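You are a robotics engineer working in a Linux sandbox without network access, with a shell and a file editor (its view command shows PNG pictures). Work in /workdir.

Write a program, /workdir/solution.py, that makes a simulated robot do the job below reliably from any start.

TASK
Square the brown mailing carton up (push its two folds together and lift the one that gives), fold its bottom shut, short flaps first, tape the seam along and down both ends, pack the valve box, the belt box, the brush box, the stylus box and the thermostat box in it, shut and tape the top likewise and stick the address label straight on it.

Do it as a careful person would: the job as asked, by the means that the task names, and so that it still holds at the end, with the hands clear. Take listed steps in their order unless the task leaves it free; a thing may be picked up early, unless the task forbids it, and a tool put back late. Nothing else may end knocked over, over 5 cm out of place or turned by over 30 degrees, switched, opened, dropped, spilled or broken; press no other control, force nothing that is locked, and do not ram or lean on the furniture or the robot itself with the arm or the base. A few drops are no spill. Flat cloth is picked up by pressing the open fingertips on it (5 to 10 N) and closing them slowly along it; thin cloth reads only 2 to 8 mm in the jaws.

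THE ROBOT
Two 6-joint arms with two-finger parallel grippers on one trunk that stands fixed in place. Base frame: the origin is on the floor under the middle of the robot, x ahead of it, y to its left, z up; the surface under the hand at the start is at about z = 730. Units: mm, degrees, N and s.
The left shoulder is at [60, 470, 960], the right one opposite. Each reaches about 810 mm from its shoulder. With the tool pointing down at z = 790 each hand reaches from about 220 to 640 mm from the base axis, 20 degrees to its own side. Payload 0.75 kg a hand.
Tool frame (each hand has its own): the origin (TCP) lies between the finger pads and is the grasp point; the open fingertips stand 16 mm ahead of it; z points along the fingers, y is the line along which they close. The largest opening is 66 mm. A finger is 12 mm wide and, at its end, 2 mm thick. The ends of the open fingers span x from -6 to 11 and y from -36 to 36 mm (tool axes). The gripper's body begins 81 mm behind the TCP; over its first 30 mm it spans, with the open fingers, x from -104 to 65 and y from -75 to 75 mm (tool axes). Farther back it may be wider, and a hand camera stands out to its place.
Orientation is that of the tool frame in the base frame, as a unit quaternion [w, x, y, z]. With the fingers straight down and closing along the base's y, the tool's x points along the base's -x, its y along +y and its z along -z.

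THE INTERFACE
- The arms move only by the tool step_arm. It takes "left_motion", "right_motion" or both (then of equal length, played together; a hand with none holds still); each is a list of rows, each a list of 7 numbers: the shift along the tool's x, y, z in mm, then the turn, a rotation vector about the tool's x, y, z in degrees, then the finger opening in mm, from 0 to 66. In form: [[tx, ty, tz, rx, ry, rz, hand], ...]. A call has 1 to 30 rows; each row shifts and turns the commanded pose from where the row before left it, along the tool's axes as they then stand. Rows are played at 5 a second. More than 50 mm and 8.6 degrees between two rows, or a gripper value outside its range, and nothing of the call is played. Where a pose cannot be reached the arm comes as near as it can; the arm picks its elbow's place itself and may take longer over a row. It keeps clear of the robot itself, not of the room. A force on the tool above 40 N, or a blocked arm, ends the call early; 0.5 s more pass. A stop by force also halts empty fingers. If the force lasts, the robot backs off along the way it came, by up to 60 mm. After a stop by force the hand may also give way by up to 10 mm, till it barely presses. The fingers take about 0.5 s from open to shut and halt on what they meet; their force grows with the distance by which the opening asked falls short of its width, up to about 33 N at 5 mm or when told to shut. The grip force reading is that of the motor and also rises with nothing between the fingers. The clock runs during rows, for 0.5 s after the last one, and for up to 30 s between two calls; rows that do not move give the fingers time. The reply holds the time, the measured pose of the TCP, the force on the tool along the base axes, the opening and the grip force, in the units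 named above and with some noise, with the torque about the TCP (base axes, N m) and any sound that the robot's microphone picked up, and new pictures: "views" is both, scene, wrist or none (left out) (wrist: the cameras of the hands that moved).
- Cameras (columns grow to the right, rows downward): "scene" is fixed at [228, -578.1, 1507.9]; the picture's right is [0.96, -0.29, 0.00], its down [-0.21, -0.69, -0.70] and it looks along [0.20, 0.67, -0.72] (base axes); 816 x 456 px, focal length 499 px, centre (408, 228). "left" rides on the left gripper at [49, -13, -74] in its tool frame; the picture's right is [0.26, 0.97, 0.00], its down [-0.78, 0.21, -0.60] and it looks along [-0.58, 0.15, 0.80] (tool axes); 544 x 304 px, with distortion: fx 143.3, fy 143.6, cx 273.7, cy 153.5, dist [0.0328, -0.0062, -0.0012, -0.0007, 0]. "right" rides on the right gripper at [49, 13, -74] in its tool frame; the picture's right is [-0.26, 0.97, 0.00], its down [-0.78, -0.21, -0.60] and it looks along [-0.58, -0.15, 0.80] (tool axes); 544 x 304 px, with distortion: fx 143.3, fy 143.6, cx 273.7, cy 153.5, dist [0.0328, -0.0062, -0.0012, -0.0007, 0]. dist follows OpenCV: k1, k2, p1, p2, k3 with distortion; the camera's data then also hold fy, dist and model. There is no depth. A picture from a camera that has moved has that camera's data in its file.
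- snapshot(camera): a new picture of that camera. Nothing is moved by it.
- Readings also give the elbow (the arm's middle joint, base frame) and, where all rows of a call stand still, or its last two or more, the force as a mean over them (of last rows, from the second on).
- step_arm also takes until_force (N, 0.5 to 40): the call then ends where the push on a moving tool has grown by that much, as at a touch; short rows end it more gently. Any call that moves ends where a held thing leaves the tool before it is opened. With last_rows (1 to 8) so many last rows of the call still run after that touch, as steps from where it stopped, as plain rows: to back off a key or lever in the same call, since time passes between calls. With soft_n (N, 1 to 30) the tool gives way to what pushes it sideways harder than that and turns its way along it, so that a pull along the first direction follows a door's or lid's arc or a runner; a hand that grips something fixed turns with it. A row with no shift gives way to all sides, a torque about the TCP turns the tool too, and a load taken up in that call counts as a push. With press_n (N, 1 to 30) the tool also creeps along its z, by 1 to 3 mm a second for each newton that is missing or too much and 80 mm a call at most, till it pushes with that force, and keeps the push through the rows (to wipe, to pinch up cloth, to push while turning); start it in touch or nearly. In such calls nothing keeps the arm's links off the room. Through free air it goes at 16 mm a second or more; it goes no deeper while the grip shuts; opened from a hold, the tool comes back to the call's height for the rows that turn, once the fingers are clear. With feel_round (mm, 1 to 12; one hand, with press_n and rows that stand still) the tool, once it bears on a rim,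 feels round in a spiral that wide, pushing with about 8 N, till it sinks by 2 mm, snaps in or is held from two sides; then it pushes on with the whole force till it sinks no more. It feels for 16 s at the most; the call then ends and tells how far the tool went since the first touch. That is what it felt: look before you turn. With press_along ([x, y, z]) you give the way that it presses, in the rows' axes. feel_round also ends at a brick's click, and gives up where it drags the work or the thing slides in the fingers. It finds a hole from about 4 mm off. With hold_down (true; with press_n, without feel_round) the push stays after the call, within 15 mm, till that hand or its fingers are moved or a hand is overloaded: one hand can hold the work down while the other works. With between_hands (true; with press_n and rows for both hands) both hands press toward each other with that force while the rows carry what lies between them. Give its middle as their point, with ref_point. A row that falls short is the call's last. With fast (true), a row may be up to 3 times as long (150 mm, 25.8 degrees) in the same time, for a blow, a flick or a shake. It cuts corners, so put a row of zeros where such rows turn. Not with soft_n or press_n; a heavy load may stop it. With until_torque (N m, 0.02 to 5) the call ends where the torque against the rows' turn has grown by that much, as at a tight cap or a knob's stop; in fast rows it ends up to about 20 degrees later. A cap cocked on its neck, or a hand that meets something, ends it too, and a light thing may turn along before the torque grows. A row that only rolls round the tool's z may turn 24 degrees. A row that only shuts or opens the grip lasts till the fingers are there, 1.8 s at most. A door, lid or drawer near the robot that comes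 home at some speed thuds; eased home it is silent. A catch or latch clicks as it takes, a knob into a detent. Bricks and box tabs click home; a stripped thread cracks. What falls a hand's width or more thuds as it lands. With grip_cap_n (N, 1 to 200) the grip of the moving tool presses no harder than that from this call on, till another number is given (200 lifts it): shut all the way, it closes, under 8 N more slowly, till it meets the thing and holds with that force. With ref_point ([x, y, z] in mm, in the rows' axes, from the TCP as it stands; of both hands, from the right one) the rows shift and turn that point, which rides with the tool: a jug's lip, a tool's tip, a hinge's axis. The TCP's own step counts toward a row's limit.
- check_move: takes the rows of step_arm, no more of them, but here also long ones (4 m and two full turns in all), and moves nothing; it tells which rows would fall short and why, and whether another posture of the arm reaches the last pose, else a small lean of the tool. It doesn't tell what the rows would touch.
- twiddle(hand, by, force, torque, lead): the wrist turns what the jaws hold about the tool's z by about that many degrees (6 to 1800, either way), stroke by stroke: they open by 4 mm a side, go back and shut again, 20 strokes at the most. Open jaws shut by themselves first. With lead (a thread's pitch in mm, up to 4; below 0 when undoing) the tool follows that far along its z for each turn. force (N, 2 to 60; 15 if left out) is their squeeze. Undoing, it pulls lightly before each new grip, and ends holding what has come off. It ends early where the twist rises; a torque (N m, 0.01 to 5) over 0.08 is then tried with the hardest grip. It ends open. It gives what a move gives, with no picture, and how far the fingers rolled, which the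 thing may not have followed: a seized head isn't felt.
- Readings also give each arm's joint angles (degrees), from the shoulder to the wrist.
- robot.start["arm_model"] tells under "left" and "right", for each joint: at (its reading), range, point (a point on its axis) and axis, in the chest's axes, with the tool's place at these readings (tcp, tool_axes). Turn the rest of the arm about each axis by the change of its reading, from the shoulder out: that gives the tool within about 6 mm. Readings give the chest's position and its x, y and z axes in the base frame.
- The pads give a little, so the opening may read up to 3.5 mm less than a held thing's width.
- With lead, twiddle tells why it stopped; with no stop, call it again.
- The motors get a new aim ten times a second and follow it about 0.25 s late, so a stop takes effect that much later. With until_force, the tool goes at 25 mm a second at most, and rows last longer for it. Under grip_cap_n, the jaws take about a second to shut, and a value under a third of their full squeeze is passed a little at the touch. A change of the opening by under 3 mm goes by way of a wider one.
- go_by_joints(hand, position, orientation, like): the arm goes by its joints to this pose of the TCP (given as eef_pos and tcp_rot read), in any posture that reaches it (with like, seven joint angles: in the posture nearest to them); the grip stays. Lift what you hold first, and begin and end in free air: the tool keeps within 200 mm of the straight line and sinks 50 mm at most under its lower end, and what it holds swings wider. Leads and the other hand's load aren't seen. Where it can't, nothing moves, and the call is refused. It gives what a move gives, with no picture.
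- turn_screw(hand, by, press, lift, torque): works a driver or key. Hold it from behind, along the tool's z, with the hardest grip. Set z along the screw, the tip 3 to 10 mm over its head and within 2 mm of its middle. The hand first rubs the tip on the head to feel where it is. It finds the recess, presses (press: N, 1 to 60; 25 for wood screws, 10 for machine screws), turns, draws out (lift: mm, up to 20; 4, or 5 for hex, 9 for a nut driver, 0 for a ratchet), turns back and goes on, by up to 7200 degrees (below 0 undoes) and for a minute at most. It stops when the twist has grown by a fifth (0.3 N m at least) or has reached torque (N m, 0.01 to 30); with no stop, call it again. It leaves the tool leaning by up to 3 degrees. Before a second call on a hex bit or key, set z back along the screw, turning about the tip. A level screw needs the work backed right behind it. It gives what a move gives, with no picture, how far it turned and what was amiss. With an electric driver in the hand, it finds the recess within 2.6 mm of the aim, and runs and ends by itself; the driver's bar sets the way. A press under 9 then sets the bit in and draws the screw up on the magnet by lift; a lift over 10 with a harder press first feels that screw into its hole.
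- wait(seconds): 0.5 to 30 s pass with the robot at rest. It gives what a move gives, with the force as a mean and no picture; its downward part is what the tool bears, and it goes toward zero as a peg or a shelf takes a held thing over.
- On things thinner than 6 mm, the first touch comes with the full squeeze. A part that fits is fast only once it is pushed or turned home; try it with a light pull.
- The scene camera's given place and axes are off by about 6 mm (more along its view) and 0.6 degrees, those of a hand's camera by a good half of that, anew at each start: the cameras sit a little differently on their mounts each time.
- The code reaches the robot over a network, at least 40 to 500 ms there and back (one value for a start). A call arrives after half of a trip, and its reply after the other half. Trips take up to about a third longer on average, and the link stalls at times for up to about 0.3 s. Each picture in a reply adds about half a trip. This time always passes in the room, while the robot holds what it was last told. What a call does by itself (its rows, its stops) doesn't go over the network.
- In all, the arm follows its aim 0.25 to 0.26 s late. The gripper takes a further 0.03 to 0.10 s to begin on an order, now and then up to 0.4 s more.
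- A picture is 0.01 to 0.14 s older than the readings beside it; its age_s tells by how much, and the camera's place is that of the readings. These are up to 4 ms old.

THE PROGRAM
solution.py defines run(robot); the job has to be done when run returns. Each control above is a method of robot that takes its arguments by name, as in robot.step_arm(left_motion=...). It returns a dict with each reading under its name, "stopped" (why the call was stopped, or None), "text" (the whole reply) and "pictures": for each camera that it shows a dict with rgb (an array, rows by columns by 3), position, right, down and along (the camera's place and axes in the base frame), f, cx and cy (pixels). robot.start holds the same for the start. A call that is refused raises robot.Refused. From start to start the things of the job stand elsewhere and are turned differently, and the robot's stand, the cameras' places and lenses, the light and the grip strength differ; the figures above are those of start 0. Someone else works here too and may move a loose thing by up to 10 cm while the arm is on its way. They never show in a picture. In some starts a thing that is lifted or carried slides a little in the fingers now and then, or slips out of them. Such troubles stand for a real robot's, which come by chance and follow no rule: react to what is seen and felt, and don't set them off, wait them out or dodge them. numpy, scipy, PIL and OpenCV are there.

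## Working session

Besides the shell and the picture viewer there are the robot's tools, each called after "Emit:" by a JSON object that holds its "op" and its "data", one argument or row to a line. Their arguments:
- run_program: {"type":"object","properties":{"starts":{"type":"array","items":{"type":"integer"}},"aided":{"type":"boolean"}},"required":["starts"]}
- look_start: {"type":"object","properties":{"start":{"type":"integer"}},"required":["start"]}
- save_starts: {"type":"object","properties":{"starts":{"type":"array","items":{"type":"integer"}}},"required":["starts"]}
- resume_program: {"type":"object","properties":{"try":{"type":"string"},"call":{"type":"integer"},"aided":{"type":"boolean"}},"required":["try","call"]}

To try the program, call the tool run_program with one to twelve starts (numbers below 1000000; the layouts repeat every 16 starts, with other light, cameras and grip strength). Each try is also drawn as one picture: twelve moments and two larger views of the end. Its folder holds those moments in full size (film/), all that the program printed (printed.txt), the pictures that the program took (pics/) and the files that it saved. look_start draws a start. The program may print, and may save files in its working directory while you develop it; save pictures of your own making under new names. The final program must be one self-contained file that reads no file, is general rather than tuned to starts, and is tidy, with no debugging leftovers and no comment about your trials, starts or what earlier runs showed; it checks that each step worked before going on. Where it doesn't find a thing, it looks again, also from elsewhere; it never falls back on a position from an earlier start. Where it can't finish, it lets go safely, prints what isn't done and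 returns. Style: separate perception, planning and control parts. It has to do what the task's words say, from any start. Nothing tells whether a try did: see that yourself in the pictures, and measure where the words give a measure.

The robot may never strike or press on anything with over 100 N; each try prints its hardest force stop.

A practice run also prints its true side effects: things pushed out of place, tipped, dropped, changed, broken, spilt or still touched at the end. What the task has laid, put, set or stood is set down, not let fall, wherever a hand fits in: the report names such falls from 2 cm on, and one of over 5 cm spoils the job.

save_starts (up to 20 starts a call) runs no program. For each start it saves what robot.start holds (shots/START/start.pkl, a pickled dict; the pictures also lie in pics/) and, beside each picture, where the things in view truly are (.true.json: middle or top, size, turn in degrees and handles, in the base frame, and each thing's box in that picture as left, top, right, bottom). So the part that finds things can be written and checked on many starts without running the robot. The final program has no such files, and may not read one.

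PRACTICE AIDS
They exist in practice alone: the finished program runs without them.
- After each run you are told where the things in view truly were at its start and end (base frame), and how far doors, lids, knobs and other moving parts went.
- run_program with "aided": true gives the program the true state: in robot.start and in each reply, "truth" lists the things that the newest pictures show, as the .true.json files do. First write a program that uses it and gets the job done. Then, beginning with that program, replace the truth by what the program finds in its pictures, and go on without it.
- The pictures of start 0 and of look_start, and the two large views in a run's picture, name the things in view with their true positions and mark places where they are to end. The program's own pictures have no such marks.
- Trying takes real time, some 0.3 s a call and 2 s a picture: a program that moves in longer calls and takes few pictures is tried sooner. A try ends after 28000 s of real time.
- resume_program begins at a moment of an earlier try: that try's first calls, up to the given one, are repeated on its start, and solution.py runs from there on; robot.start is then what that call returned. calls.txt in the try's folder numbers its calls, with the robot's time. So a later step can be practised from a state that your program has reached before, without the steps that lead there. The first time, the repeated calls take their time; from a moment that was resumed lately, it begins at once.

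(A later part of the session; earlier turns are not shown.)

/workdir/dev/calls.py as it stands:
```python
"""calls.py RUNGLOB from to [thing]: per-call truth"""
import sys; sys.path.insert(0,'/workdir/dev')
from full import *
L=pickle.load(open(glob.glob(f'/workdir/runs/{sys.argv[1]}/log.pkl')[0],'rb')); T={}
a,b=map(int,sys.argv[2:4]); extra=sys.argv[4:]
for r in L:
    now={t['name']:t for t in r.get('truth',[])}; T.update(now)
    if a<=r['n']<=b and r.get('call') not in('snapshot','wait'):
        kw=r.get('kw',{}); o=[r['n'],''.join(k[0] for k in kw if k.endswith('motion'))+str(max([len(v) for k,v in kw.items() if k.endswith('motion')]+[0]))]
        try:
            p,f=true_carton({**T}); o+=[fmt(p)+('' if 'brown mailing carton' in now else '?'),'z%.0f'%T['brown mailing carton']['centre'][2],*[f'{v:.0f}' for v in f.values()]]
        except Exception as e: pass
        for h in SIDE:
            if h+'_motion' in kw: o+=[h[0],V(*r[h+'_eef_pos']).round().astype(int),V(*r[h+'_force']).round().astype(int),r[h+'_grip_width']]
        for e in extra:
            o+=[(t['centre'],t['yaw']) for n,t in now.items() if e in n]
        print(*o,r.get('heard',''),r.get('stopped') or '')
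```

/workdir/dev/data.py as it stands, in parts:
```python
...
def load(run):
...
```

```bash
cd /workdir/dev; ls ../runs/080_start50; cat ../runs/080_start50/printed.txt | tail -40; python3 calls.py 080_start50 176 215 gun
```

```text
calls.txt
ck_0.pkl
ck_1.pkl
ck_2.pkl
ck_3.pkl
ck_4.pkl
ck_5.pkl
ck_6.pkl
ck_6_195.pkl
dev.txt
film
film.png
log.pkl
o039.jpg
o045.jpg
o062.jpg
o076.jpg
o088.jpg
o099.jpg
o115.jpg
o129.jpg
o136.jpg
o139.jpg
o142.jpg
o199.jpg
o206.jpg
o209.jpg
o212.jpg
o263.jpg
pics
printed.txt
solution.py
trouble 186 stopped in row 15 (right hand): the held thing left the tool; the commanded pose is now th
176 l15 (392,-35,-54.0) z861 2 96 93 90 90 l [ 352  363 1192] [ 4 -2  5] 0.0 ([372.0, 14.0, 1116.0], 47.0)  
177 r16 (392,-35,-54.0) z861 2 96 93 90 90 r [ 536 -455 1263] [ 8  1 -3] 21.4 ([554.0, -490.0, 1193.0], 6.0)  
180 r7 (392,-35,-54.0) z861 2 96 93 90 90 r [ 531 -501 1200] [ 6 -2 -4] 21.4 ([526.0, -563.0, 1153.0], -92.0)  
181 r4 (392,-35,-54.0) z861 2 96 93 90 90 r [ 532 -519 1227] [ 0  0 -8] 21.4 ([522.0, -586.0, 1202.0], -99.0)  
182 r5 (392,-35,-54.0) z861 2 96 93 90 90 r [ 532 -529 1266] [ 1  0 -7] 21.4 ([520.0, -594.0, 1270.0], -102.0)  
183 r12 (392,-35,-54.0) z861 2 96 93 90 90 r [ 462 -496 1237] [ 5 -2 -2] 21.4 ([502.0, -553.0, 1254.0], -46.0)  
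184 r6 (392,-35,-54.0) z861 2 96 93 90 90 r [ 381 -434 1038] [ 1  1 -2] 21.4 ([436.0, -475.0, 1018.0], -26.0)  
185 r9 (392,-35,-54.0) z861 2 96 93 90 90 r [ 429 -462  929] [-4  2 -2] 21.4 ([475.0, -499.0, 893.0], -22.0)  
186 r19 (392,-35,-54.0) z861 2 96 93 90 90 r [ 334 -388  802] [ 0  0 -4] 0.0 ([445.0, -380.0, 759.0], -52.0)  stopped in row 15 (right hand): the held thing left the tool; the commanded pose is now the measured one
188 0 (392,-35,-54.0) z861 2 96 93 90 90 ([445.0, -380.0, 759.0], -52.0)  
189 r1 (392,-35,-54.0) z861 2 96 93 90 90 r [ 346 -390  832] [ 0  1 -4] 0.0 ([445.0, -380.0, 759.0], -52.0)  
190 r3 (392,-35,-54.0) z861 2 96 93 90 90 r [ 346 -390  882] [-1  1 -4] 0.0 ([445.0, -380.0, 759.0], -52.0)  
191 r3 (392,-35,-54.0) z861 2 96 93 90 90 r [ 344 -391  933] [ 1  0 -3] 0.0 ([445.0, -380.0, 759.0], -52.0)  
192 r3 (392,-35,-54.0) z861 2 96 93 90 90 r [ 344 -393  981] [ 0  0 -4] 0.0 ([445.0, -380.0, 759.0], -52.0)  
193 r3 (392,-35,-54.0) z861 2 96 93 90 90 r [ 343 -393 1032] [ 1  0 -4] 0.0 ([445.0, -380.0, 759.0], -52.0)  
194 r3 (392,-35,-54.0) z861 2 96 93 90 90 r [ 342 -394 1083] [ 0 -1 -4] 0.0 ([445.0, -380.0, 759.0], -52.0)  
195 0 (392,-35,-54.0) z861 2 96 93 90 90 ([445.0, -380.0, 759.0], -52.0)  
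196 lr15 (392,-35,-54.0) z861 2 96 93 90 90 l [ 258  159 1139] [2 0 4] 0.0 r [ 309 -209 1140] [3 2 3] 0.0 ([445.0, -380.0, 759.0], -52.0)  
200 l6 (392,-35,-54.0) z861 2 96 93 90 90 l [ 355   14 1029] [-7  6 -2] 65.8  
201 l1 (392,-35,-54.0) z861 2 96 93 90 90 l [ 360   12 1030] [-7  7 -3] 65.8  
202 l1 (392,-35,-54.0) z861 2 96 93 90 90 l [ 359   13 1030] [ 1 -3 -1] 65.8  
203 l12 (393,-36,-54.0) z861 2 96 93 90 90 l [360  14 936] [-4  6 14] 65.8  
204 r1 (393,-36,-54.0) z861 2 96 93 90 90 r [ 308 -209 1145] [ 0 -1 -3] 0.0  
207 r10 (393,-36,-54.0) z861 2 96 93 90 90 r [ 273 -487  990] [4 0 2] 0.0  
210 r15 (393,-36,-54.0) z861 2 96 93 90 90 r [ 408 -360  879] [-5 -1  0] 45.1 ([445.0, -380.0, 759.0], -52.0)  
211 r3 (393,-36,-54.0) z861 2 96 93 90 90 r [ 409 -358  810] [0 1 2] 45.1 ([445.0, -380.0, 759.0], -52.0)  
213 r6 (393,-36,-54.0) z861 2 96 93 90 90 r [ 403 -350  751] [ 0 -1  2] 45.1 ([445.0, -380.0, 759.0], -52.0)  
214 r3 (393,-36,-54.0) z861 2 96 93 90 90 r [ 404 -350  750] [2 0 5] 21.8 ([445.0, -380.0, 759.0], -52.0)  
215 r18 (393,-36,-54.0) z861 2 96 93 90 90 r [ 545 -582  877] [0 0 1] 21.8 ([543.0, -600.0, 844.0], 150.0)  
```

```bash
cd /workdir; cat runs/080_start50/dev.txt | head -120; grep -n "def put_gun_back" -A70 src/d2_moves.py src/e_job.py | head -150
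```

```text
STEP 0 find the things call 0 t=0
STEP 1 square the carton up call 35 t=65
  39 see FLAT (316,-95,-93.2) 0.92 230 guess (317,-94,-93.3) true (322,-96,-93.0)
  45 see FLAT (318,-98,-92.7) 0.92 130 guess (316,-95,-93.2) true (322,-96,-93.0)
  46 -- felt 0.9 l dp [2. 6. 1.] F [-8. 12. 15.] 59.5 r dp [-5. -1. -0.] F [-4. -1.  8.] 59.2
  48 -- touch l dp [2. 6. 1.] F [-8. 12. 16.] 59.3 r dp [-0. -1.  2.] F [-3. -3.  3.] 59.7
  49 -- lift l dp [5. 5. 1.] F [-1. 14. 12.] 59.3 r dp [-0.  8.  6.] F [  3. -13.  -6.] 59.7
  52 -- up l dp [7. 8. 3.] F [-6. 15. 25.] 60.6 r dp [ 1. -7. -1.] F [-3. -7.  5.] 59.7
  54 -- over l dp [-0.  0.  0.] F [-1. -1. -4.] 60.0 r dp [ 1. -1.  3.] F [-3. -3.  7.] 59.6
  56 -- bent l dp [1. 1. 2.] F [ 0. -1. -3.] 60.0 r dp [ 3. -1.  9.] F [-3. -7. 10.] 59.4
  62 carton (326,15,-92.4) -3 0.86 186 guess (322,15,-93.2) true (332,12,-92.0) -1
STEP 2 stand it on its top flaps call 62 t=116
  66 -- clasp l dp [ 2. -0.  1.] F [-2. 11.  5.] 59.7 r dp [-1. -2.  1.] F [ -2. -12.   2.] 60.1
  67 -- rolled l dp [ 0. -2.  3.] F [-7. 10.  1.] 59.7 r dp [ 1. -2.  2.] F [ -5. -12.   1.] 60.1
  76 carton (351,36,-84.1) 0 8 0 0.95 207 guess (349,39,-86.2) true (357,36,-85.0) 2 0 -0 0 0
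STEP 3 spread the long bottom flaps call 76 t=146
  82 -- flared l dp [-8. -8. 10.] F [-10.   4.   4.] 0.4 r dp [12. -4.  9.] F [7. 4. 5.] 0.0
  88 carton (349,35,-86.3) 2 -4 -23 0.88 187 guess (351,36,-84.1) true (355,31,-86.0) 1 0 -0 -24 -26
STEP 4 fold the short bottom flaps call 88 t=171
  93 -- short l dp [-2.  4. -3.] F [ 0. -4.  4.] 8.0 r dp [1. 0. 7.] F [ 3. 13. 10.] 7.5
  99 carton (346,33,-84.5) 3 -23 -30 0.90 266 guess (349,35,-86.3) true (352,29,-85.0) 1 96 93 -24 -26
STEP 5 fold the long bottom flaps call 99 t=203
  101 -- across l dp [ 0. -1.  4.] F [-1.  1. 24.] 0.1 r dp [-0. -4. -0.] F [1. 4. 2.] 0.0
  104 -- long l dp [ 1. -1.  4.] F [-3.  1. 23.] 0.1 r dp [-2. -3.  4.] F [ 2.  1. 14.] 0.0
  108 -- long l dp [4. 1. 8.] F [-1.  3. 20.] 0.1 r dp [-4. -2.  5.] F [ 2.  2. 12.] 0.0
  115 carton (349,32,-82.9) 2 51 55 0.88 254 guess (346,33,-84.5) true (353,31,-83.0) 2 96 93 53 53
STEP 6 tape the bottom call 115 t=250
  129 carton (386,-35,-54.7) 1 51 58 0.91 272 guess (385,-35,-56.5) true (392,-37,-54.0) 2 96 93 53 53
  133 -- held l dp [2. 1. 0.] F [ 2. -5. 12.] 65.3 r dp [-1.  0. -0.] F [3. 2. 1.] 0.2
  136 carton (386,-35,-55.5) 1 86 60 0.80 120 guess (386,-35,-54.7) true (393,-36,-54.0) 2 96 93 90 90
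  139 see GUN (362,-430,4.2) 0.77 72 guess (367,-429,3.8) true (374,-430,4.0)
  142 see GUN (364,-429,3.8) 0.84 76 guess (362,-430,4.2) true (374,-430,4.0)
  153 -- gun in hand [ 2.  0. -2.] [-42.  -17.5  20. ]
  157 -- (126.0, -44.0, 0.0, 0.0, 6.0) 121 -2 -45 [0. 0. 0. 0.] 23.2 rip [ 6.3 -2.2 -5.9] 1.04 33.0
  158 -- (126.0, -20.0, 0.0, 0.0, 10.0) 118 -3 -23 [0.  0.2 0.  0. ] 24.5 rip [  4.6  -3.8 -10.1] 1.18 32.8
  159 -- (126.0, 2.0, 0.0, 0.0, 14.0) 118 -2 -1 [0.  0.6 0.  0. ] 26.0 rip [  5.   -4.8 -10.3] 1.32 33.0
  160 -- (129.0, 37.0, -3.0) 129 -1 33 [0.  0.7 0.  0. ] 21.9 None [ 0.2  1.6 -9.9] 0.02 32.8
  161 -- (95.0, 36.0, 2.0) 94 -9 33 [0.  0.1 0.  0. ] 21.9 None [ 6.   4.3 -5. ] 0.05 32.9
  162 -- (60.0, 18.0, 4.0, 9.0) 69 1 23 [0.  0.6 0.  0. ] 21.9 rip [-1.1 -5.1  7.8] 0.06 33.4
  163 -- (26.0, 18.0, 2.0, 9.0) 36 -0 23 [ 0.  -1.4  0.   0. ] 21.9 rip [-0.1 -4.9  7.4] 0.04 33.2
  166 -- (-30.0, 18.0, 6.0, 9.0) -23 0 22 [ 0.  -2.1  0.   0. ] 21.9 rip, rip [ 0.3 -5.7  8.3] 0.09 31.9
  167 -- (-64.0, 18.0, 9.0, 9.0) -59 1 22 [ 0. -2.  0.  0.] 21.9 rip [ 0.4 -5.1  7.2] 0.24 33.0
  168 -- (-106.0, 12.0, 9.0, 9.0) -98 6 15 [ 0.  -1.7  0.   0. ] 21.9 rip, rip [-0.2 -6.3  6.7] 0.23 32.7
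  169 -- (-139.0, -17.0, 50.0) -138 9 -10 [ 0.  -1.6  0.   0. ] 21.9 None [ 0.2  1.7 -0.9] 0.03 33.2
  170 -- (-126.0, -16.0, 50.0, 0.0, 5.0) -118 11 -9 [0.  0.6 0.  0. ] 23.5 rip [-2.7 16.9 -7.3] 0.86 33.0
  171 -- (-126.0, -13.0, 50.0, 0.0, 9.0) -119 11 -9 [0. 2. 0. 0.] 24.6 None [-4.1  6.1 -8.9] 0.96 33.1
  172 -- (-126.0, -33.0, 50.0, 0.0, 11.0) -121 12 -18 [0.  3.5 0.  0. ] 25.3 None [-3.6  3.2 -1.5] 0.90 33.0
  173 -- (-126.0, -50.0, 50.0, 0.0, 13.0) -123 14 -36 [0.  4.1 0.  0. ] 25.6 rip [-3.1  7.1 -0.2] 0.91 32.8
  179 -- gun in hand [ 19.   0. -10.] [-51.2 -17.5  20. ]
Trouble with "tape the bottom": stopped in row 15 (right hand): the held thing left the tool; the commanded pose is now the measured one
   at ['tape:208', 'put_gun_back:505', 'play:185'] call 186
   bB=90 fB=90 lB=96 rB=93 bT=1 fT=0 lT=0 rT=0 bW=92 lW=88 rW=88
STEP 6 tape the bottom call 195 t=393
  199 carton (386,-35,-55.6) 2 66 51 0.82 232 guess (386,-35,-54.7) true (392,-35,-54.0) 2 96 93 90 90
  203 -- held l dp [-1.  2. -1.] F [-4.  6. 14.] 65.8 r dp [-1. -1. -2.] F [2. 3. 1.] 0.0
  206 carton (387,-36,-55.5) 2 90 60 0.82 128 guess (386,-35,-55.6) true (393,-36,-54.0) 2 96 93 90 90
  209 see GUN (440,-382,-52.2) 0.86 76 guess (362,-430,4.2) true (445,-380,-52.0)
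  212 see GUN (436,-376,-52.3) 0.77 67 guess (440,-382,-52.2) true (445,-380,-52.0)
  223 -- gun in hand [-1.  0. -3.] [-42.  -17.5  20. ]
  227 -- (126.0, -44.0, 0.0, 0.0, 6.0) 122 -3 -44 [0. 0. 0. 0.] 23.2 rip [ 5.7 -4.3 -4.6] 0.98 33.2
  228 -- (126.0, -20.0, 0.0, 0.0, 10.0) 120 -5 -22 [ 0.  -0.7  0.   0. ] 24.5 rip [  4.   -3.  -11.1] 1.20 32.7
  229 -- (126.0, 2.0, 0.0, 0.0, 14.0) 121 -4 -1 [ 0.  -0.1  0.   0. ] 25.7 rip [  4.2  -3.8 -10.3] 1.35 32.8
  230 -- (129.0, 37.0, -3.0) 130 -4 33 [ 0.  -0.2  0.   0. ] 21.6 None [  0.4   2.1 -10.1] 0.04 33.0
  231 -- (95.0, 36.0, 2.0) 97 -8 37 [ 0. -0.  0.  0.] 21.6 None [ 1.6  0.7 -5.5] 0.04 32.8
  232 -- (60.0, 18.0, 4.0, 9.0) 69 -2 23 [ 0.  -0.9  0.   0. ] 21.6 rip, rip [-0.3 -5.2  6.3] 0.07 32.5
  233 -- (26.0, 18.0, 2.0, 9.0) 37 0 23 [ 0.  -1.8  0.   0. ] 21.6 rip [-0.4 -4.1  7.4] 0.00 33.1
  236 -- (-30.0, 18.0, 6.0, 9.0) -23 0 22 [ 0. -3.  0.  0.] 21.6 rip, rip [ 0.  -4.   6.7] 0.11 33.0
  237 -- (-64.0, 18.0, 9.0, 9.0) -57 1 22 [ 0.  -2.9  0.   0. ] 21.6 rip [-0.5 -6.7  7. ] 0.14 33.2
  238 -- (-109.0, 12.0, 9.0, 9.0) -101 8 15 [ 0.  -2.4  0.   0. ] 21.6 rip, rip [-0.5 -7.5  4.6] 0.21 33.3
  239 -- (-139.0, -17.0, 50.0) -138 11 -10 [ 0.  -2.5  0.   0. ] 21.6 None [ 0.4  1.  -1.2] 0.01 33.3
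  240 -- (-126.0, -16.0, 50.0, 0.0, 5.0) -119 11 -9 [ 0.  -1.5  0.   0. ] 23.9 rip [-2.6 17.9 -6.8] 0.85 33.4
  241 -- (-126.0, -13.0, 50.0, 0.0, 9.0) -119 12 -6 [ 0. -0.  0.  0.] 25.0 None [-4.7  3.5 -8.4] 0.90 33.1
  242 -- (-126.0, -33.0, 50.0, 0.0, 11.0) -121 13 -19 [0.  0.5 0.  0. ] 25.3 rip [-3.7  3.1 -1.4] 0.92 33.6
  243 -- (-126.0, -50.0, 50.0, 0.0, 13.0) -122 14 -34 [0.  0.3 0.  0. ] 25.5 rip [-2.9  6.  -0.9] 1.02 32.6
  244 -- (-126.0, 14.0, 50.0, 0.0, 13.0) -90 22 27 [0. 0. 0. 0.] 26.5 rip, rip [ 0.3 -0.9 -8.1] 0.00 33.1
  250 -- gun in hand [14.  0. -8.] [-47.9 -17.5  20. ]
  263 carton (388,-35,-55.4) 3 90 90 0.94 193 guess (386,-35,-55.6) true (393,-36,-54.0) 2 96 93 90 90
   taped 1.00
STOPPED 263
src/d2_moves.py:493:    def put_gun_back(self):
src/d2_moves.py-494-        body = self.body
src/d2_moves.py-495-        body.swing(right=GUN_READY)
src/d2_moves.py-496-        self.check_gun()
src/d2_moves.py-497-        grasp_as_read = forward('right', self.gun_grasp(self.gun_home)[0] - body.arms['right'].offset)[0]
src/d2_moves.py-498-        place = Place(self.gun_home.origin + max(GUN_NEAREST - grasp_as_read[0], 0) * X, self.gun_home.yaw)
src/d2_moves.py-499-        tip, lift = self.tipping(*self.gun_grasp(place))
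src/d2_moves.py-500-        for q in self.gun_swing(lift[-1][0])[-2::-1]:
src/d2_moves.py-501-            body.swing(right=q)
src/d2_moves.py-502-        body.play({'right': lift[::-1]})
src/d2_moves.py-503-        self.carrying('right', 0.3)
src/d2_moves.py-504-        try:
src/d2_moves.py-505-            body.play({'right': tip[::-1]})
src/d2_moves.py-506-        except Trouble:
src/d2_moves.py-507-            if body.where('right').tcp[2] > TABLE_Z + 45:       # else the gun as good as lies on the table
src/d2_moves.py-508-                raise
src/d2_moves.py-509-        self.gun_held = False
src/d2_moves.py-510-        self.carrying('right')
src/d2_moves.py-511-        body.move(right=body.aim('right').moved(grip=45), still=2)
src/d2_moves.py-512-        body.move(right=body.aim('right').moved(110 * Z), speed=20)
src/d2_moves.py-513-
src/d2_moves.py-514-    def tape(self, rim, mending):
src/d2_moves.py-515-        """One strip up the right wall, along the seam and down the left wall, while the left hand holds the carton.
src/d2_moves.py-516-        On the walls the roller's load pries the jaws open; they hold more the wider they are, so the hand turns on."""
src/d2_moves.py-517-        body, sunk, sounds = self.body, self.check_gun(), []
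src/d2_moves.py-518-        if sunk is None or sunk > 17:
src/d2_moves.py-519-            raise Trouble('the tape gun has slipped in the fingers')
src/d2_moves.py-520-        trim = np.zeros(4)      # corrections to the roller's u, v and z, and to the pry
src/d2_moves.py-521-        right_end, left_end = vec(0, 0, 0.2, 0.5, 1, 1), vec(1, 0, 0, 0, 0, 0)
src/d2_moves.py-522-        course = vec(13, 3, -2, -4, -12, -6) - 2 * np.clip(sunk - 4, -5, 6) * right_end
src/d2_moves.py-523-
src/d2_moves.py-524-        def offside(u):
src/d2_moves.py-525-            """Makes up for the gun's giving sideways in the fingers."""
src/d2_moves.py-526-            return np.interp(u, (-126, -94, 20, 56, 96, 126), course)
src/d2_moves.py-527-
src/d2_moves.py-528-        def roller(u, z, lean, down=0.0, pry=0.0):
src/d2_moves.py-529-            wall = -np.sign(u) * (pry > 0)
src/d2_moves.py-530-            pry = wall * (pry + trim[3])
src/d2_moves.py-531-            c, s = cos_sin(lean + pry)
src/d2_moves.py-532-            return rim.way(trim[:3] + (u, offside(u), z + 1.5), np.array([[s, c, 0], [0, 0, -1], [-c, s, 0]]) @ GUN_TO_TOOL,
src/d2_moves.py-533-                           push=vec(5 * wall, 0, -down), at=self.on_gun(GUN_ROLLER, pry))
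src/d2_moves.py-534-
src/d2_moves.py-535-        def roll(*specs, speed=5, until=lambda u, z: True, nudge=(0, 0, 0, 0)):
src/d2_moves.py-536-            """Takes the roller through these poses, and nudges it on till it is felt to be there. Gives its height."""
src/d2_moves.py-537-            for _ in range(5):
src/d2_moves.py-538-                body.move(right=[roller(*spec) for spec in specs], speed=speed, turn=4 - 2 * (len(specs[-1]) > 4))
src/d2_moves.py-539-                sounds.append(body.reply.get('heard') or '')
src/d2_moves.py-540-                u, v, z = rim.local(body.where('right', body.aim('right').at).p) - 1.5 * Z
src/d2_moves.py-541-                self.mark(f'{tuple(map(float, specs[-1]))} {u:.0f} {v:.0f} {z:.0f} {trim} {body.width("right")} {body.reply.get("heard")} {body.force("right")} {body.twist("right"):.2f} {body.reply["right_gripper_force"]}')
src/d2_moves.py-542-                trim[1] = np.clip(trim[1] + 0.6 * (offside(specs[-1][0]) - v), -25, 25)
src/d2_moves.py-543-                if until(u, z):
src/d2_moves.py-544-                    return z
src/d2_moves.py-545-                trim[:] += nudge
src/d2_moves.py-546-                specs = specs[-1:]
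src/d2_moves.py-547-            raise Trouble('the tape gun does not bear on the carton as it should')
src/d2_moves.py-548-
src/d2_moves.py-549-        def stroke(twist, u, lean, heights, pries, sidestep):
src/d2_moves.py-550-            """Rolls along a wall, pressing with this torque. If no tape is heard to come off, it tries again to either side.
src/d2_moves.py-551-            Gives the height at which it ends."""
src/d2_moves.py-552-            for again in range(3):
src/d2_moves.py-553-                if again:
src/d2_moves.py-554-                    held = pries[-1] * (lean > 0)       # a leaning gun stays pried by its own weight
src/d2_moves.py-555-                    pries = np.maximum(pries, held)
src/d2_moves.py-556-                    body.move(right=roller(1.2 * u, heights[-1], lean, 0, held), speed=8)
src/d2_moves.py-557-                    course[:] += sidestep * (1, -2)[again - 1]
src/d2_moves.py-558-                    self.note_slide(6)
src/d2_moves.py-559-                    roll((1.17 * u, heights[0], lean, 0, held), speed=8)
src/d2_moves.py-560-                sounds.clear()
src/d2_moves.py-561-                for z, pry in zip(heights, pries):
src/d2_moves.py-562-                    roll((u, z, lean, 0, pry), until=lambda u, z: body.twist('right') > twist, nudge=(0, 0, 0, 3))
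src/d2_moves.py-563-                heard = ' '.join(sounds)
```

View /workdir/runs/080_start50/film.png

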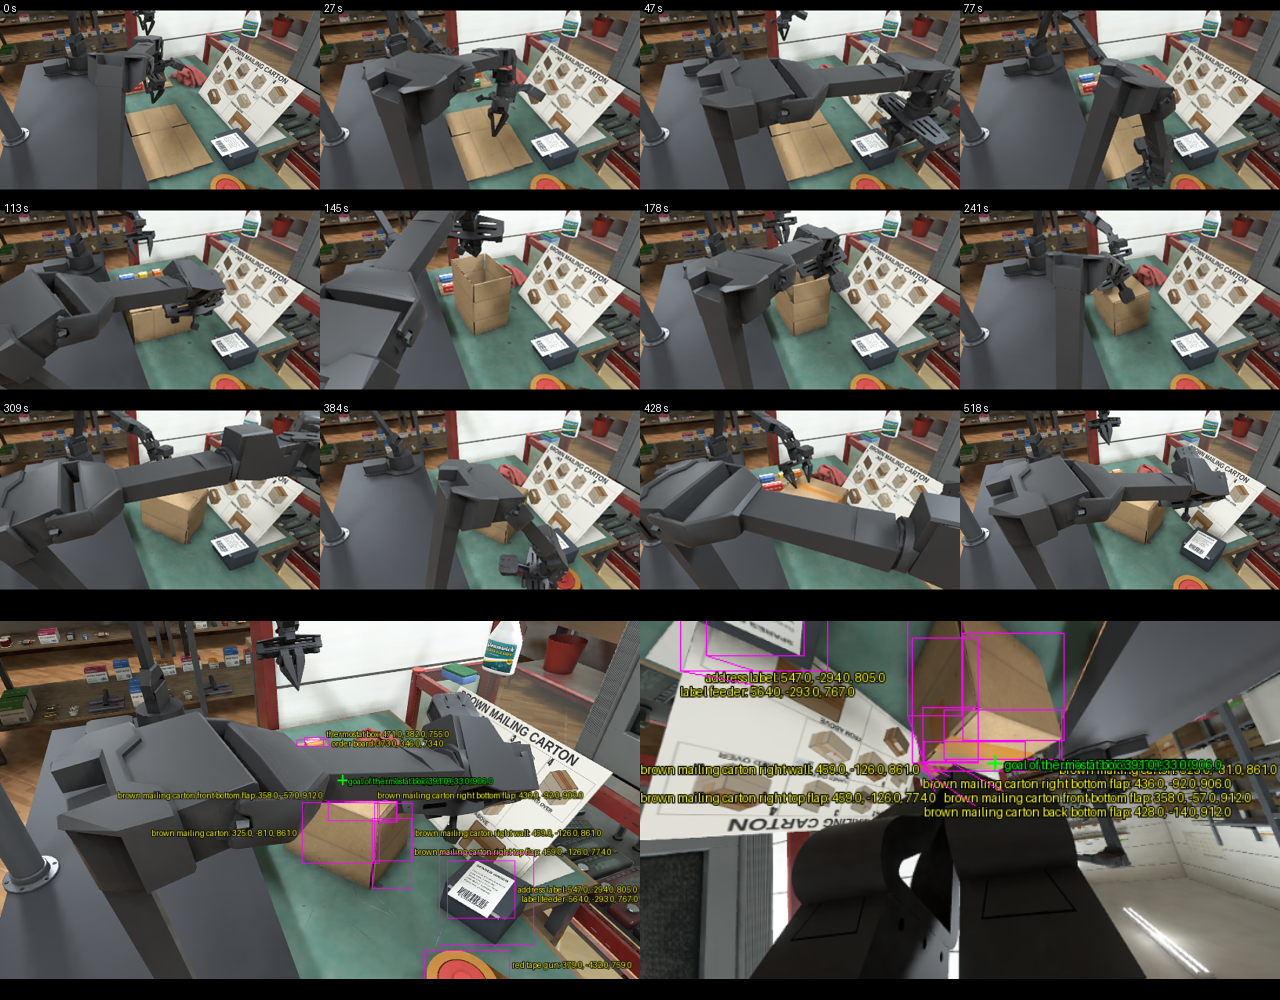

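```bash
cd /workdir/dev; python3 calls.py 080_start50 170 264 feeder | awk '{print}' | grep -o "^[0-9]* \|(\[.*\], [-0-9.]*)" | paste -sd' ' | fold -w 200 | head -40; sed -n 420,493p ../src/d2_moves.py; cat ../runs/080_start50/printed.txt
```

```text
170  171  172  173  174  175  176  177  180  181  182  183  184  ([535.0, -280.0, 767.0], -90.0) 185  ([535.0, -280.0, 767.0], -90.0) 186  ([535.0, -280.0, 767.0], -90.0) 188  ([535.0, -280.0, 767.0],
 -90.0) 189  ([535.0, -280.0, 767.0], -90.0) 190  ([535.0, -280.0, 767.0], -90.0) 191  ([535.0, -280.0, 767.0], -90.0) 192  ([535.0, -280.0, 767.0], -90.0) 193  ([535.0, -280.0, 767.0], -90.0) 194  ([
535.0, -280.0, 767.0], -90.0) 195  ([535.0, -280.0, 767.0], -90.0) 196  ([535.0, -280.0, 767.0], -90.0) 200  201  202  203  204  207  210  211  ([535.0, -280.0, 767.0], -90.0) 213  ([535.0, -280.0, 76
7.0], -90.0) 214  ([535.0, -280.0, 767.0], -90.0) 215  ([564.0, -293.0, 767.0], -68.0) 216  217  218  219  220  221  224  225  ([564.0, -293.0, 767.0], -68.0) 226  ([564.0, -293.0, 767.0], -68.0) 227 
 ([564.0, -293.0, 767.0], -68.0) 228  ([564.0, -293.0, 767.0], -68.0) 229  ([564.0, -293.0, 767.0], -68.0) 230  231  232  233  234  235  236  237  238  239  240  241  242  243  244  245  246  247  248
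  251  252  253  254  255  ([564.0, -293.0, 767.0], -68.0) 256  ([564.0, -293.0, 767.0], -68.0) 257  ([564.0, -293.0, 767.0], -68.0) 258  ([564.0, -293.0, 767.0], -68.0) 259  ([564.0, -293.0, 767.0], 
-68.0) 260  ([564.0, -293.0, 767.0], -68.0)
        """The posture and the way point of the grasp on the handle, and the gun's place once held:
        turned a little where the wrist's roll would run out."""
        for twist in sorted(range(-18, 19), key=abs):
            held = gun.shifted(*self.gun_grip, turn=twist).shifted(*-self.gun_grip)
            grasp = held.way(self.gun_grip, GUN_TO_TOOL, at=np.zeros(3))
            q = inverse('right', grasp.tcp, grasp.R, near)
            if q is not None and q[4] > 0 and abs(q[5] - self.body.arms['right'].offset[5]) < 172:
                return q, grasp, held
        raise Trouble('the tape gun is out of reach')

    def tipping(self, start, grasp, gun):
        """Steps that raise the gun's handle while its roller rests on the table, which spares the grip its weight,
        and steps that then lift the gun."""
        q, steps = start, [(start, grasp)]
        for share, lift in [(k / 18, 0) for k in range(1, 19)] + [(1, z) for z in (4, 9, 16, 25, 45, 70, 100, 135)]:
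            q = vec(*q[:3], start[3] + (86 - start[3]) * share, start[4] + (88 - start[4]) * share, start[5])
            for _ in range(8):
                points, axes, tcp, R = chain('right', q)
                rim = tcp + R @ self.on_gun(GUN_RIM)
                miss = gun.point(*GUN_RIM) - 25 * share * X + (lift + 12 * np.hypot(*R[2, :2])) * Z - rim
                q[:3] += np.degrees(np.linalg.solve(np.cross(axes[:3], rim - points[:3]).T, miss))
            steps.append((q, Way(*forward('right', q))))
        return steps[:19], steps[18:]

    @staticmethod
    def gun_swing(aloft):
        """The postures by way of which the lifted gun goes to work: on edge, so that it does not pivot in the jaws."""
        rolling = [between(vec(0, -15, 108, 90, -18, aloft[5]), GUN_READY, share) for share in (0, 0.3, 0.55, 1)]
        for q in rolling:
            q[2] -= np.degrees(np.arcsin(forward('right', q)[1][2] @ GUN_TO_TOOL[2]))
        return [aloft, vec(aloft[0], -15, 108, 90, 70, aloft[5]), *rolling]

    def note_slide(self, length):
        """Allows for the gun's having slid out of the hand by so much more."""
        self.gun_grip = self.gun_grip - length * X
        self.carrying('right', 0.45, self.on_gun(GUN_MASS), self.on_gun(GUN_BULK))

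    def check_gun(self):
        """Looks how the gun lies in the fingers. Gives how far it has sunk toward their tips; None if that is not seen."""
        self.body.wait(0.5)
        tool = self.body.where('right')
        shift = self.see_held_gun(tool.p, tool.R @ GUN_TO_TOOL.T, GUN_GRIP)
        self.mark(f'gun in hand {shift} {self.gun_grip}')
        if shift is not None:
            self.gun_grip = GUN_GRIP
            self.note_slide(shift[0])
            return -shift[2]

    def take_gun(self, gun, last_look):
        body, self.gun_grip = self.body, GUN_GRIP
        grasp = self.gun_grasp(gun)[1]
        self.approach(45, right=grasp.moved(130 * Z))
        for _ in range(3):
            body.move(right=grasp.moved(60 * Z))
            body.settle('right')
            before, gun = gun, last_look(gun)
            start, grasp, held = self.gun_grasp(gun, body.arms['right'].q)
            if gun.gap(before) < 12:
                break
        body.move(right=[grasp.moved(38 * Z), grasp], speed=12)
        body.move(right=grasp.moved(grip=0), still=2)
        if not 19 < body.width('right') < 27:
            body.move(right=grasp.moved(grip=45), still=2)
            raise Trouble('the handle does not lie right in the fingers')
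        tip, lift = self.tipping(start, grasp, held)
        self.gun_held, self.gun_home = True, self.gun_home or held
        self.carrying('right', 0.3)
        body.play({'right': tip[1:]})
        self.note_slide(0)
        body.play({'right': lift})
        for q in self.gun_swing(lift[-1][0])[1:]:
            body.swing(right=q)

    def put_gun_back(self):
trouble 186 stopped in row 15 (right hand): the held thing left the tool; the commanded pose is now th
```

```bash
cd /workdir; grep -n "def tape" -A62 src/e_job.py; cat dev/calls.py | head -40; ls runs/080_start50/pics | tail -50
```

```text
198:    def tape(self):
199-        self.bring(TAPING)
200-        self.intend()
201-        self.moves.hold_shut(self.rim)
202-        self.moves.mark('held')
203-        self.check_shut()
204-        self.moves.take_gun(self.see('right', GUN), lambda place: self.last_look(GUN, place, 'right', within=36))
205-        sidestep, wanted = TAPE_PASSES[self.failures]
206-        self.moves.tape(self.rim.shifted(0, sidestep, 0), self.failures > 0)
207-        self.moves.park('left')
208-        self.moves.put_gun_back()
209-        self.intend(near=90, far=90)
210-        if not self.see_carton(lambda form: self.eyes.taped(self.views, self.rim) > wanted, END_ON):
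211-            self.form.update(near=51, far=51)
212-            raise Trouble('the tape does not cover the seam and its ends')
213-
214-    def check_shut(self):
215-        """With the left hand on the long flaps: both have to lie flat. One that stands up has shoved the carton aside."""
216-        for viewpoint in VIEWPOINTS:
217-            self.moves.gaze(*viewpoint, right=self.rim.point(60, 0, -40))
218-            seen = self.eyes.carton(self.eyes.shoot('right'), {**self.form, 'near': 90, 'far': 90}, self.carton, 20, 10)
219-            if seen and min(seen[1]['near'], seen[1]['far']) > 45 and seen[0].gap(self.carton) < 18:
220-                return self.expect(Place((self.carton.origin + seen[0].origin) / 2, self.carton.yaw), self.form)
221-        raise Undone('a long flap does not lie flat', self.fold_long)
222-
223-    def turn_over(self):
224-        if not self.upright:
225-            goal = self.room.choose(PACKING)
226-            self.intend(goal, rim=FOOT_RIM, skew=0, **RAISED)
227-            self.moves.turn_over(self.carton, goal)
228-            if not self.see_carton(lambda form: form['rim'] == FOOT_RIM):
229-                raise Trouble('the carton is still upside down')
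230-
231-    def pack(self, name):
232-        if name in self.packed:
233-            return
234-        self.bring(PACKING)
235-        shape, size = self.seek(name) if self.moves.box_lost or self.failures > 1 else (BOX_SHAPES[name], BOXES[name])
236-        if (np.abs(self.carton.local(self.room.things[shape].origin))[:2] > (105, 75)).any():
237-            self.moves.pick(name, self.see('left', shape), size, lambda place: self.last_look(shape, place, 'left'))
238-            self.moves.stow(name, size, self.carton)
239-        self.moves.box_lost = False
240-        del self.room.things[BOX_SHAPES[name]]
241-        self.packed.add(name)
242-
243-    def label(self):
244-        def spot(hanging):
245-            self.see_carton(hands=['left'])
246-            self.moves.label_held = self.eyes.shows(self.views, LABEL.paint, hanging)
247-            if not self.moves.label_held:
248-                raise Trouble('the label is not in the fingers')
249-            return self.rim.shifted(*LABEL_SPOT)
250-
251-        if not self.moves.label_held:
252-            if self.failures and self.see_label():
253-                return
254-            self.bring(PACKING)
255-            label = self.see('right', LABEL)
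256-            self.moves.take_label(label, lambda: self.last_look(LABEL, label, 'right'))
257-        self.moves.lay_label(self.rim.shifted(*LABEL_SPOT), spot)
258-
259-    def see_label(self):
260-        """The label's place on the carton, or None."""
"""calls.py RUNGLOB from to [thing]: per-call truth"""
import sys; sys.path.insert(0,'/workdir/dev')
from full import *
L=pickle.load(open(glob.glob(f'/workdir/runs/{sys.argv[1]}/log.pkl')[0],'rb')); T={}
a,b=map(int,sys.argv[2:4]); extra=sys.argv[4:]
for r in L:
    now={t['name']:t for t in r.get('truth',[])}; T.update(now)
    if a<=r['n']<=b and r.get('call') not in('snapshot','wait'):
        kw=r.get('kw',{}); o=[r['n'],''.join(k[0] for k in kw if k.endswith('motion'))+str(max([len(v) for k,v in kw.items() if k.endswith('motion')]+[0]))]
        try:
            p,f=true_carton({**T}); o+=[fmt(p)+('' if 'brown mailing carton' in now else '?'),'z%.0f'%T['brown mailing carton']['centre'][2],*[f'{v:.0f}' for v in f.values()]]
        except Exception as e: pass
        for h in SIDE:
            if h+'_motion' in kw: o+=[h[0],V(*r[h+'_eef_pos']).round().astype(int),V(*r[h+'_force']).round().astype(int),r[h+'_grip_width']]
        for e in extra:
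            o+=[(t['centre'],t['yaw']) for n,t in now.items() if e in n]
        print(*o,r.get('heard',''),r.get('stopped') or '')
093_left.json
093_left.png
094_right.json
094_right.png
107_left.json
107_left.png
108_right.json
108_right.png
120_left.json
120_left.png
121_right.json
121_right.png
139_left.json
139_left.png
140_right.json
140_right.png
155_left.json
155_left.png
156_right.json
156_right.png
163_right.json
163_right.png
166_right.json
166_right.png
170_right.json
170_right.png
182_right.json
182_right.png
211_right.json
211_right.png
220_scene.json
220_scene.png
231_left.json
231_left.png
232_right.json
232_right.png
240_right.json
240_right.png
243_right.json
243_right.png
246_right.json
246_right.png
258_right.json
258_right.png
287_right.json
287_right.png
300_left.json
300_left.png
301_right.json
301_right.png
```

```bash
cd /workdir/dev; python3 calls.py 080_start50 140 152 gun; python3 calls.py 080_start50 250 262 gun; cat > t90.py <<'E'
import pickle,sys,numpy as np
L=pickle.load(open(f'/workdir/runs/{sys.argv[1]}/log.pkl','rb'))
a,b=map(int,sys.argv[2:4])
for r in L:
    if a<=r['n']<=b and 'right_eef_pos' in r:
        print(r['n'],r.get('call'),len(r.get('kw',{}).get('right_motion',[])),r['right_eef_pos'],r['right_joint angles'] if 'right_joint angles' in r else '',r['right_grip_width'],r.get('clock'),(r.get('text') or '')[:200].replace('\n',' | ') if r.get('stopped') or 'short' in (r.get('text') or '') else '')
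E
python3 t90.py 080_start50 143 151; python3 t90.py 080_start50 180 187;  python3 t90.py 080_start50 250 260
```

```text
140 r23 (393,-36,-54.0) z862 2 96 93 90 90 r [ 330 -451  880] [-5  1  1] 45.5 ([374.0, -430.0, 759.0], 4.0)  
141 r3 (393,-36,-54.0) z862 2 96 93 90 90 r [ 329 -450  810] [2 2 3] 45.5 ([374.0, -430.0, 759.0], 4.0)  
143 r6 (393,-36,-54.0) z862 2 96 93 90 90 r [ 329 -446  750] [0 0 9] 45.1 ([374.0, -430.0, 759.0], 4.0)  
144 r3 (393,-36,-54.0) z862 2 96 93 90 90 r [ 330 -446  750] [-1 -1  8] 22.8 ([375.0, -430.0, 759.0], 3.0)  
145 r18 (393,-36,-54.0) z862 2 96 93 90 90 r [ 438 -466  915] [ 2 -1  3] 21.9 ([477.0, -505.0, 892.0], -38.0)  
146 r9 (393,-36,-54.0) z862 2 96 93 90 90 r [ 396 -442 1027] [ 5 -2 -7] 21.9 ([439.0, -484.0, 1017.0], -36.0)  
147 r7 (393,-36,-54.0) z862 2 96 93 90 90 r [ 461 -497 1234] [ 0  0 -7] 22.0 ([488.0, -547.0, 1254.0], -53.0)  
148 r12 (393,-36,-54.0) z861 2 96 93 90 90 r [ 533 -524 1268] [-1 -1 -5] 22.0 ([519.0, -575.0, 1274.0], -108.0)  
149 r5 (393,-36,-54.0) z861 2 96 93 90 90 r [ 532 -513 1228] [ 7  1 -1] 22.0 ([519.0, -569.0, 1210.0], -106.0)  
150 r4 (393,-36,-54.0) z861 2 96 93 90 90 r [ 531 -496 1203] [ 6  1 -2] 22.0 ([521.0, -550.0, 1166.0], -102.0)  
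151 r7 (393,-36,-54.0) z861 2 96 93 90 90 r [ 527 -450 1180] [ 7 -1 -3] 22.0 ([527.0, -486.0, 1123.0], 145.0)  
251 r7 (393,-36,-54.0) z861 2 96 93 90 90 r [ 530 -502 1201] [ 8  0 -3] 21.6 ([525.0, -563.0, 1157.0], -93.0)  
252 r4 (393,-36,-54.0) z861 2 96 93 90 90 r [ 531 -520 1227] [ 0  0 -8] 21.6 ([521.0, -585.0, 1203.0], -100.0)  
253 r5 (393,-36,-54.0) z861 2 96 93 90 90 r [ 532 -530 1264] [ 1  0 -7] 21.6 ([520.0, -592.0, 1268.0], -102.0)  
254 r12 (393,-36,-54.0) z861 2 96 93 90 90 r [ 460 -497 1235] [ 6 -2 -2] 21.6 ([498.0, -552.0, 1253.0], -47.0)  
255 r6 (393,-36,-54.0) z861 2 96 93 90 90 r [ 386 -438 1033] [0 0 0] 21.6 ([441.0, -475.0, 1013.0], -21.0)  
256 r9 (393,-36,-54.0) z861 2 96 93 90 90 r [ 431 -465  928] [-4  2  2] 21.6 ([479.0, -498.0, 893.0], -11.0)  
257 r19 (393,-36,-54.0) z861 2 96 93 90 90 r [ 320 -443  751] [1 3 7] 21.7 ([379.0, -431.0, 760.0], -2.0)  
258 r3 (393,-36,-54.0) z861 2 96 93 90 90 r [ 317 -446  749] [1 1 1] 45.0 ([379.0, -432.0, 759.0], -2.0)  
259 r6 (393,-36,-54.0) z861 2 96 93 90 90 r [ 319 -451  861] [ 0 -1 -4] 45.0 ([379.0, -432.0, 759.0], -2.0)  
260 lr16 (393,-36,-54.0) z861 2 96 93 90 90 l [ 371  206 1040] [1 0 3] 0.3 r [ 396 -276 1021] [-6 -1 -2] 0.0 ([379.0, -432.0, 759.0], -2.0)  
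143 step_arm 6 [329.4, -446.2, 749.7] [6.0, 18.1, 0.0, 139.5, -3.4, 20.6, -172.5] 45.1 295.6 
144 step_arm 3 [330.2, -446.0, 750.1] [6.0, 18.0, 0.0, 139.6, -3.6, 20.2, -172.4] 22.8 297.0 
145 step_arm 18 [437.9, -466.5, 915.1] [-31.0, 26.8, 0.0, 123.4, 82.5, 85.7, -172.3] 21.9 301.2 
146 step_arm 9 [395.5, -442.2, 1027.1] [-31.3, 0.2, 0.0, 133.0, 82.9, 86.0, -172.4] 21.9 303.6 
147 step_arm 7 [461.2, -496.6, 1233.6] [-31.1, -14.4, 0.0, 107.7, 86.8, 67.8, -173.0] 22.0 305.5 
148 step_arm 12 [532.6, -524.2, 1268.1] [1.9, -14.3, 0.0, 104.6, 86.3, -20.6, -173.2] 22.0 308.6 
149 step_arm 5 [532.4, -513.1, 1227.8] [1.9, -14.4, 0.0, 112.9, 58.9, -20.1, -120.8] 22.0 310.2 
150 step_arm 4 [530.6, -496.5, 1202.7] [1.8, -14.4, 0.0, 118.2, 37.0, -20.2, -78.1] 22.0 311.6 
151 step_arm 7 [527.2, -450.5, 1179.7] [1.8, -14.5, 0.0, 122.5, -4.3, -20.0, 1.1] 22.0 313.8 
180 step_arm 7 [530.7, -501.4, 1200.3] [1.2, -14.3, 0.0, 118.4, 36.8, -20.1, -78.2] 21.4 370.7 
181 step_arm 4 [532.0, -519.2, 1227.4] [1.2, -14.3, 0.0, 112.7, 60.1, -19.9, -122.1] 21.4 372.1 
182 step_arm 5 [532.2, -528.7, 1266.1] [1.3, -14.3, 0.0, 104.6, 87.2, -20.3, -173.8] 21.4 373.7 
183 step_arm 12 [461.8, -495.6, 1236.6] [-30.9, -14.6, 0.0, 107.4, 86.9, 67.4, -173.0] 21.4 376.7 
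184 step_arm 6 [381.4, -434.4, 1037.5] [-31.3, -4.6, 0.0, 135.6, 82.5, 85.7, -172.9] 21.4 378.4 
185 step_arm 9 [428.6, -462.1, 929.0] [-31.2, 23.1, 0.0, 126.0, 82.4, 85.7, -172.6] 21.4 380.8 
186 step_arm 19 [334.5, -388.2, 802.0] [5.2, 12.4, 0.0, 132.9, 25.6, 41.2, -171.8] 0.0 384.3 clock: 384.3 | left_eef_pos: [351.4, 364.3, 1191.2] | left_tcp_rot: [0.258, 0.156, 0.952, -0.061] | left_force: [-1.3, -0.4, -0.8] | left_moment: [-0.01, -0.09, 0.04] | left_grip_width: 0.0 | left_gripper_force: 
251 step_arm 7 [530.5, -502.4, 1201.2] [1.0, -14.3, 0.0, 118.4, 36.1, -20.1, -77.9] 21.6 495.1 
252 step_arm 4 [531.4, -520.0, 1227.0] [1.0, -14.4, 0.0, 113.1, 58.7, -20.0, -120.9] 21.6 496.5 
253 step_arm 5 [531.7, -529.7, 1263.7] [1.0, -14.4, 0.0, 105.4, 84.8, -20.0, -171.6] 21.6 498.1 
254 step_arm 12 [460.3, -496.7, 1235.1] [-31.2, -14.7, 0.0, 107.5, 86.3, 67.7, -173.0] 21.6 501.2 
255 step_arm 6 [385.7, -437.5, 1032.7] [-31.4, -3.1, 0.0, 135.0, 82.6, 85.5, -173.0] 21.6 503.1 
256 step_arm 9 [431.2, -465.4, 927.7] [-31.4, 23.9, 0.0, 125.0, 82.1, 86.2, -172.6] 21.6 505.5 
257 step_arm 19 [320.3, -443.2, 751.0] [6.7, 16.8, 0.0, 141.8, -3.4, 19.0, -171.8] 21.7 509.9 
258 step_arm 3 [316.7, -445.8, 748.8] [6.3, 17.1, 0.0, 142.4, -3.6, 18.5, -172.0] 45.0 511.0 
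259 step_arm 6 [319.2, -450.9, 861.1] [6.3, -5.4, 0.0, 138.1, -3.8, 44.8, -172.0] 45.0 512.9 
260 step_arm 16 [395.8, -276.2, 1021.2] [11.5, -4.9, 0.0, 113.1, 44.1, 62.2, -90.2] 0.0 516.7 
```

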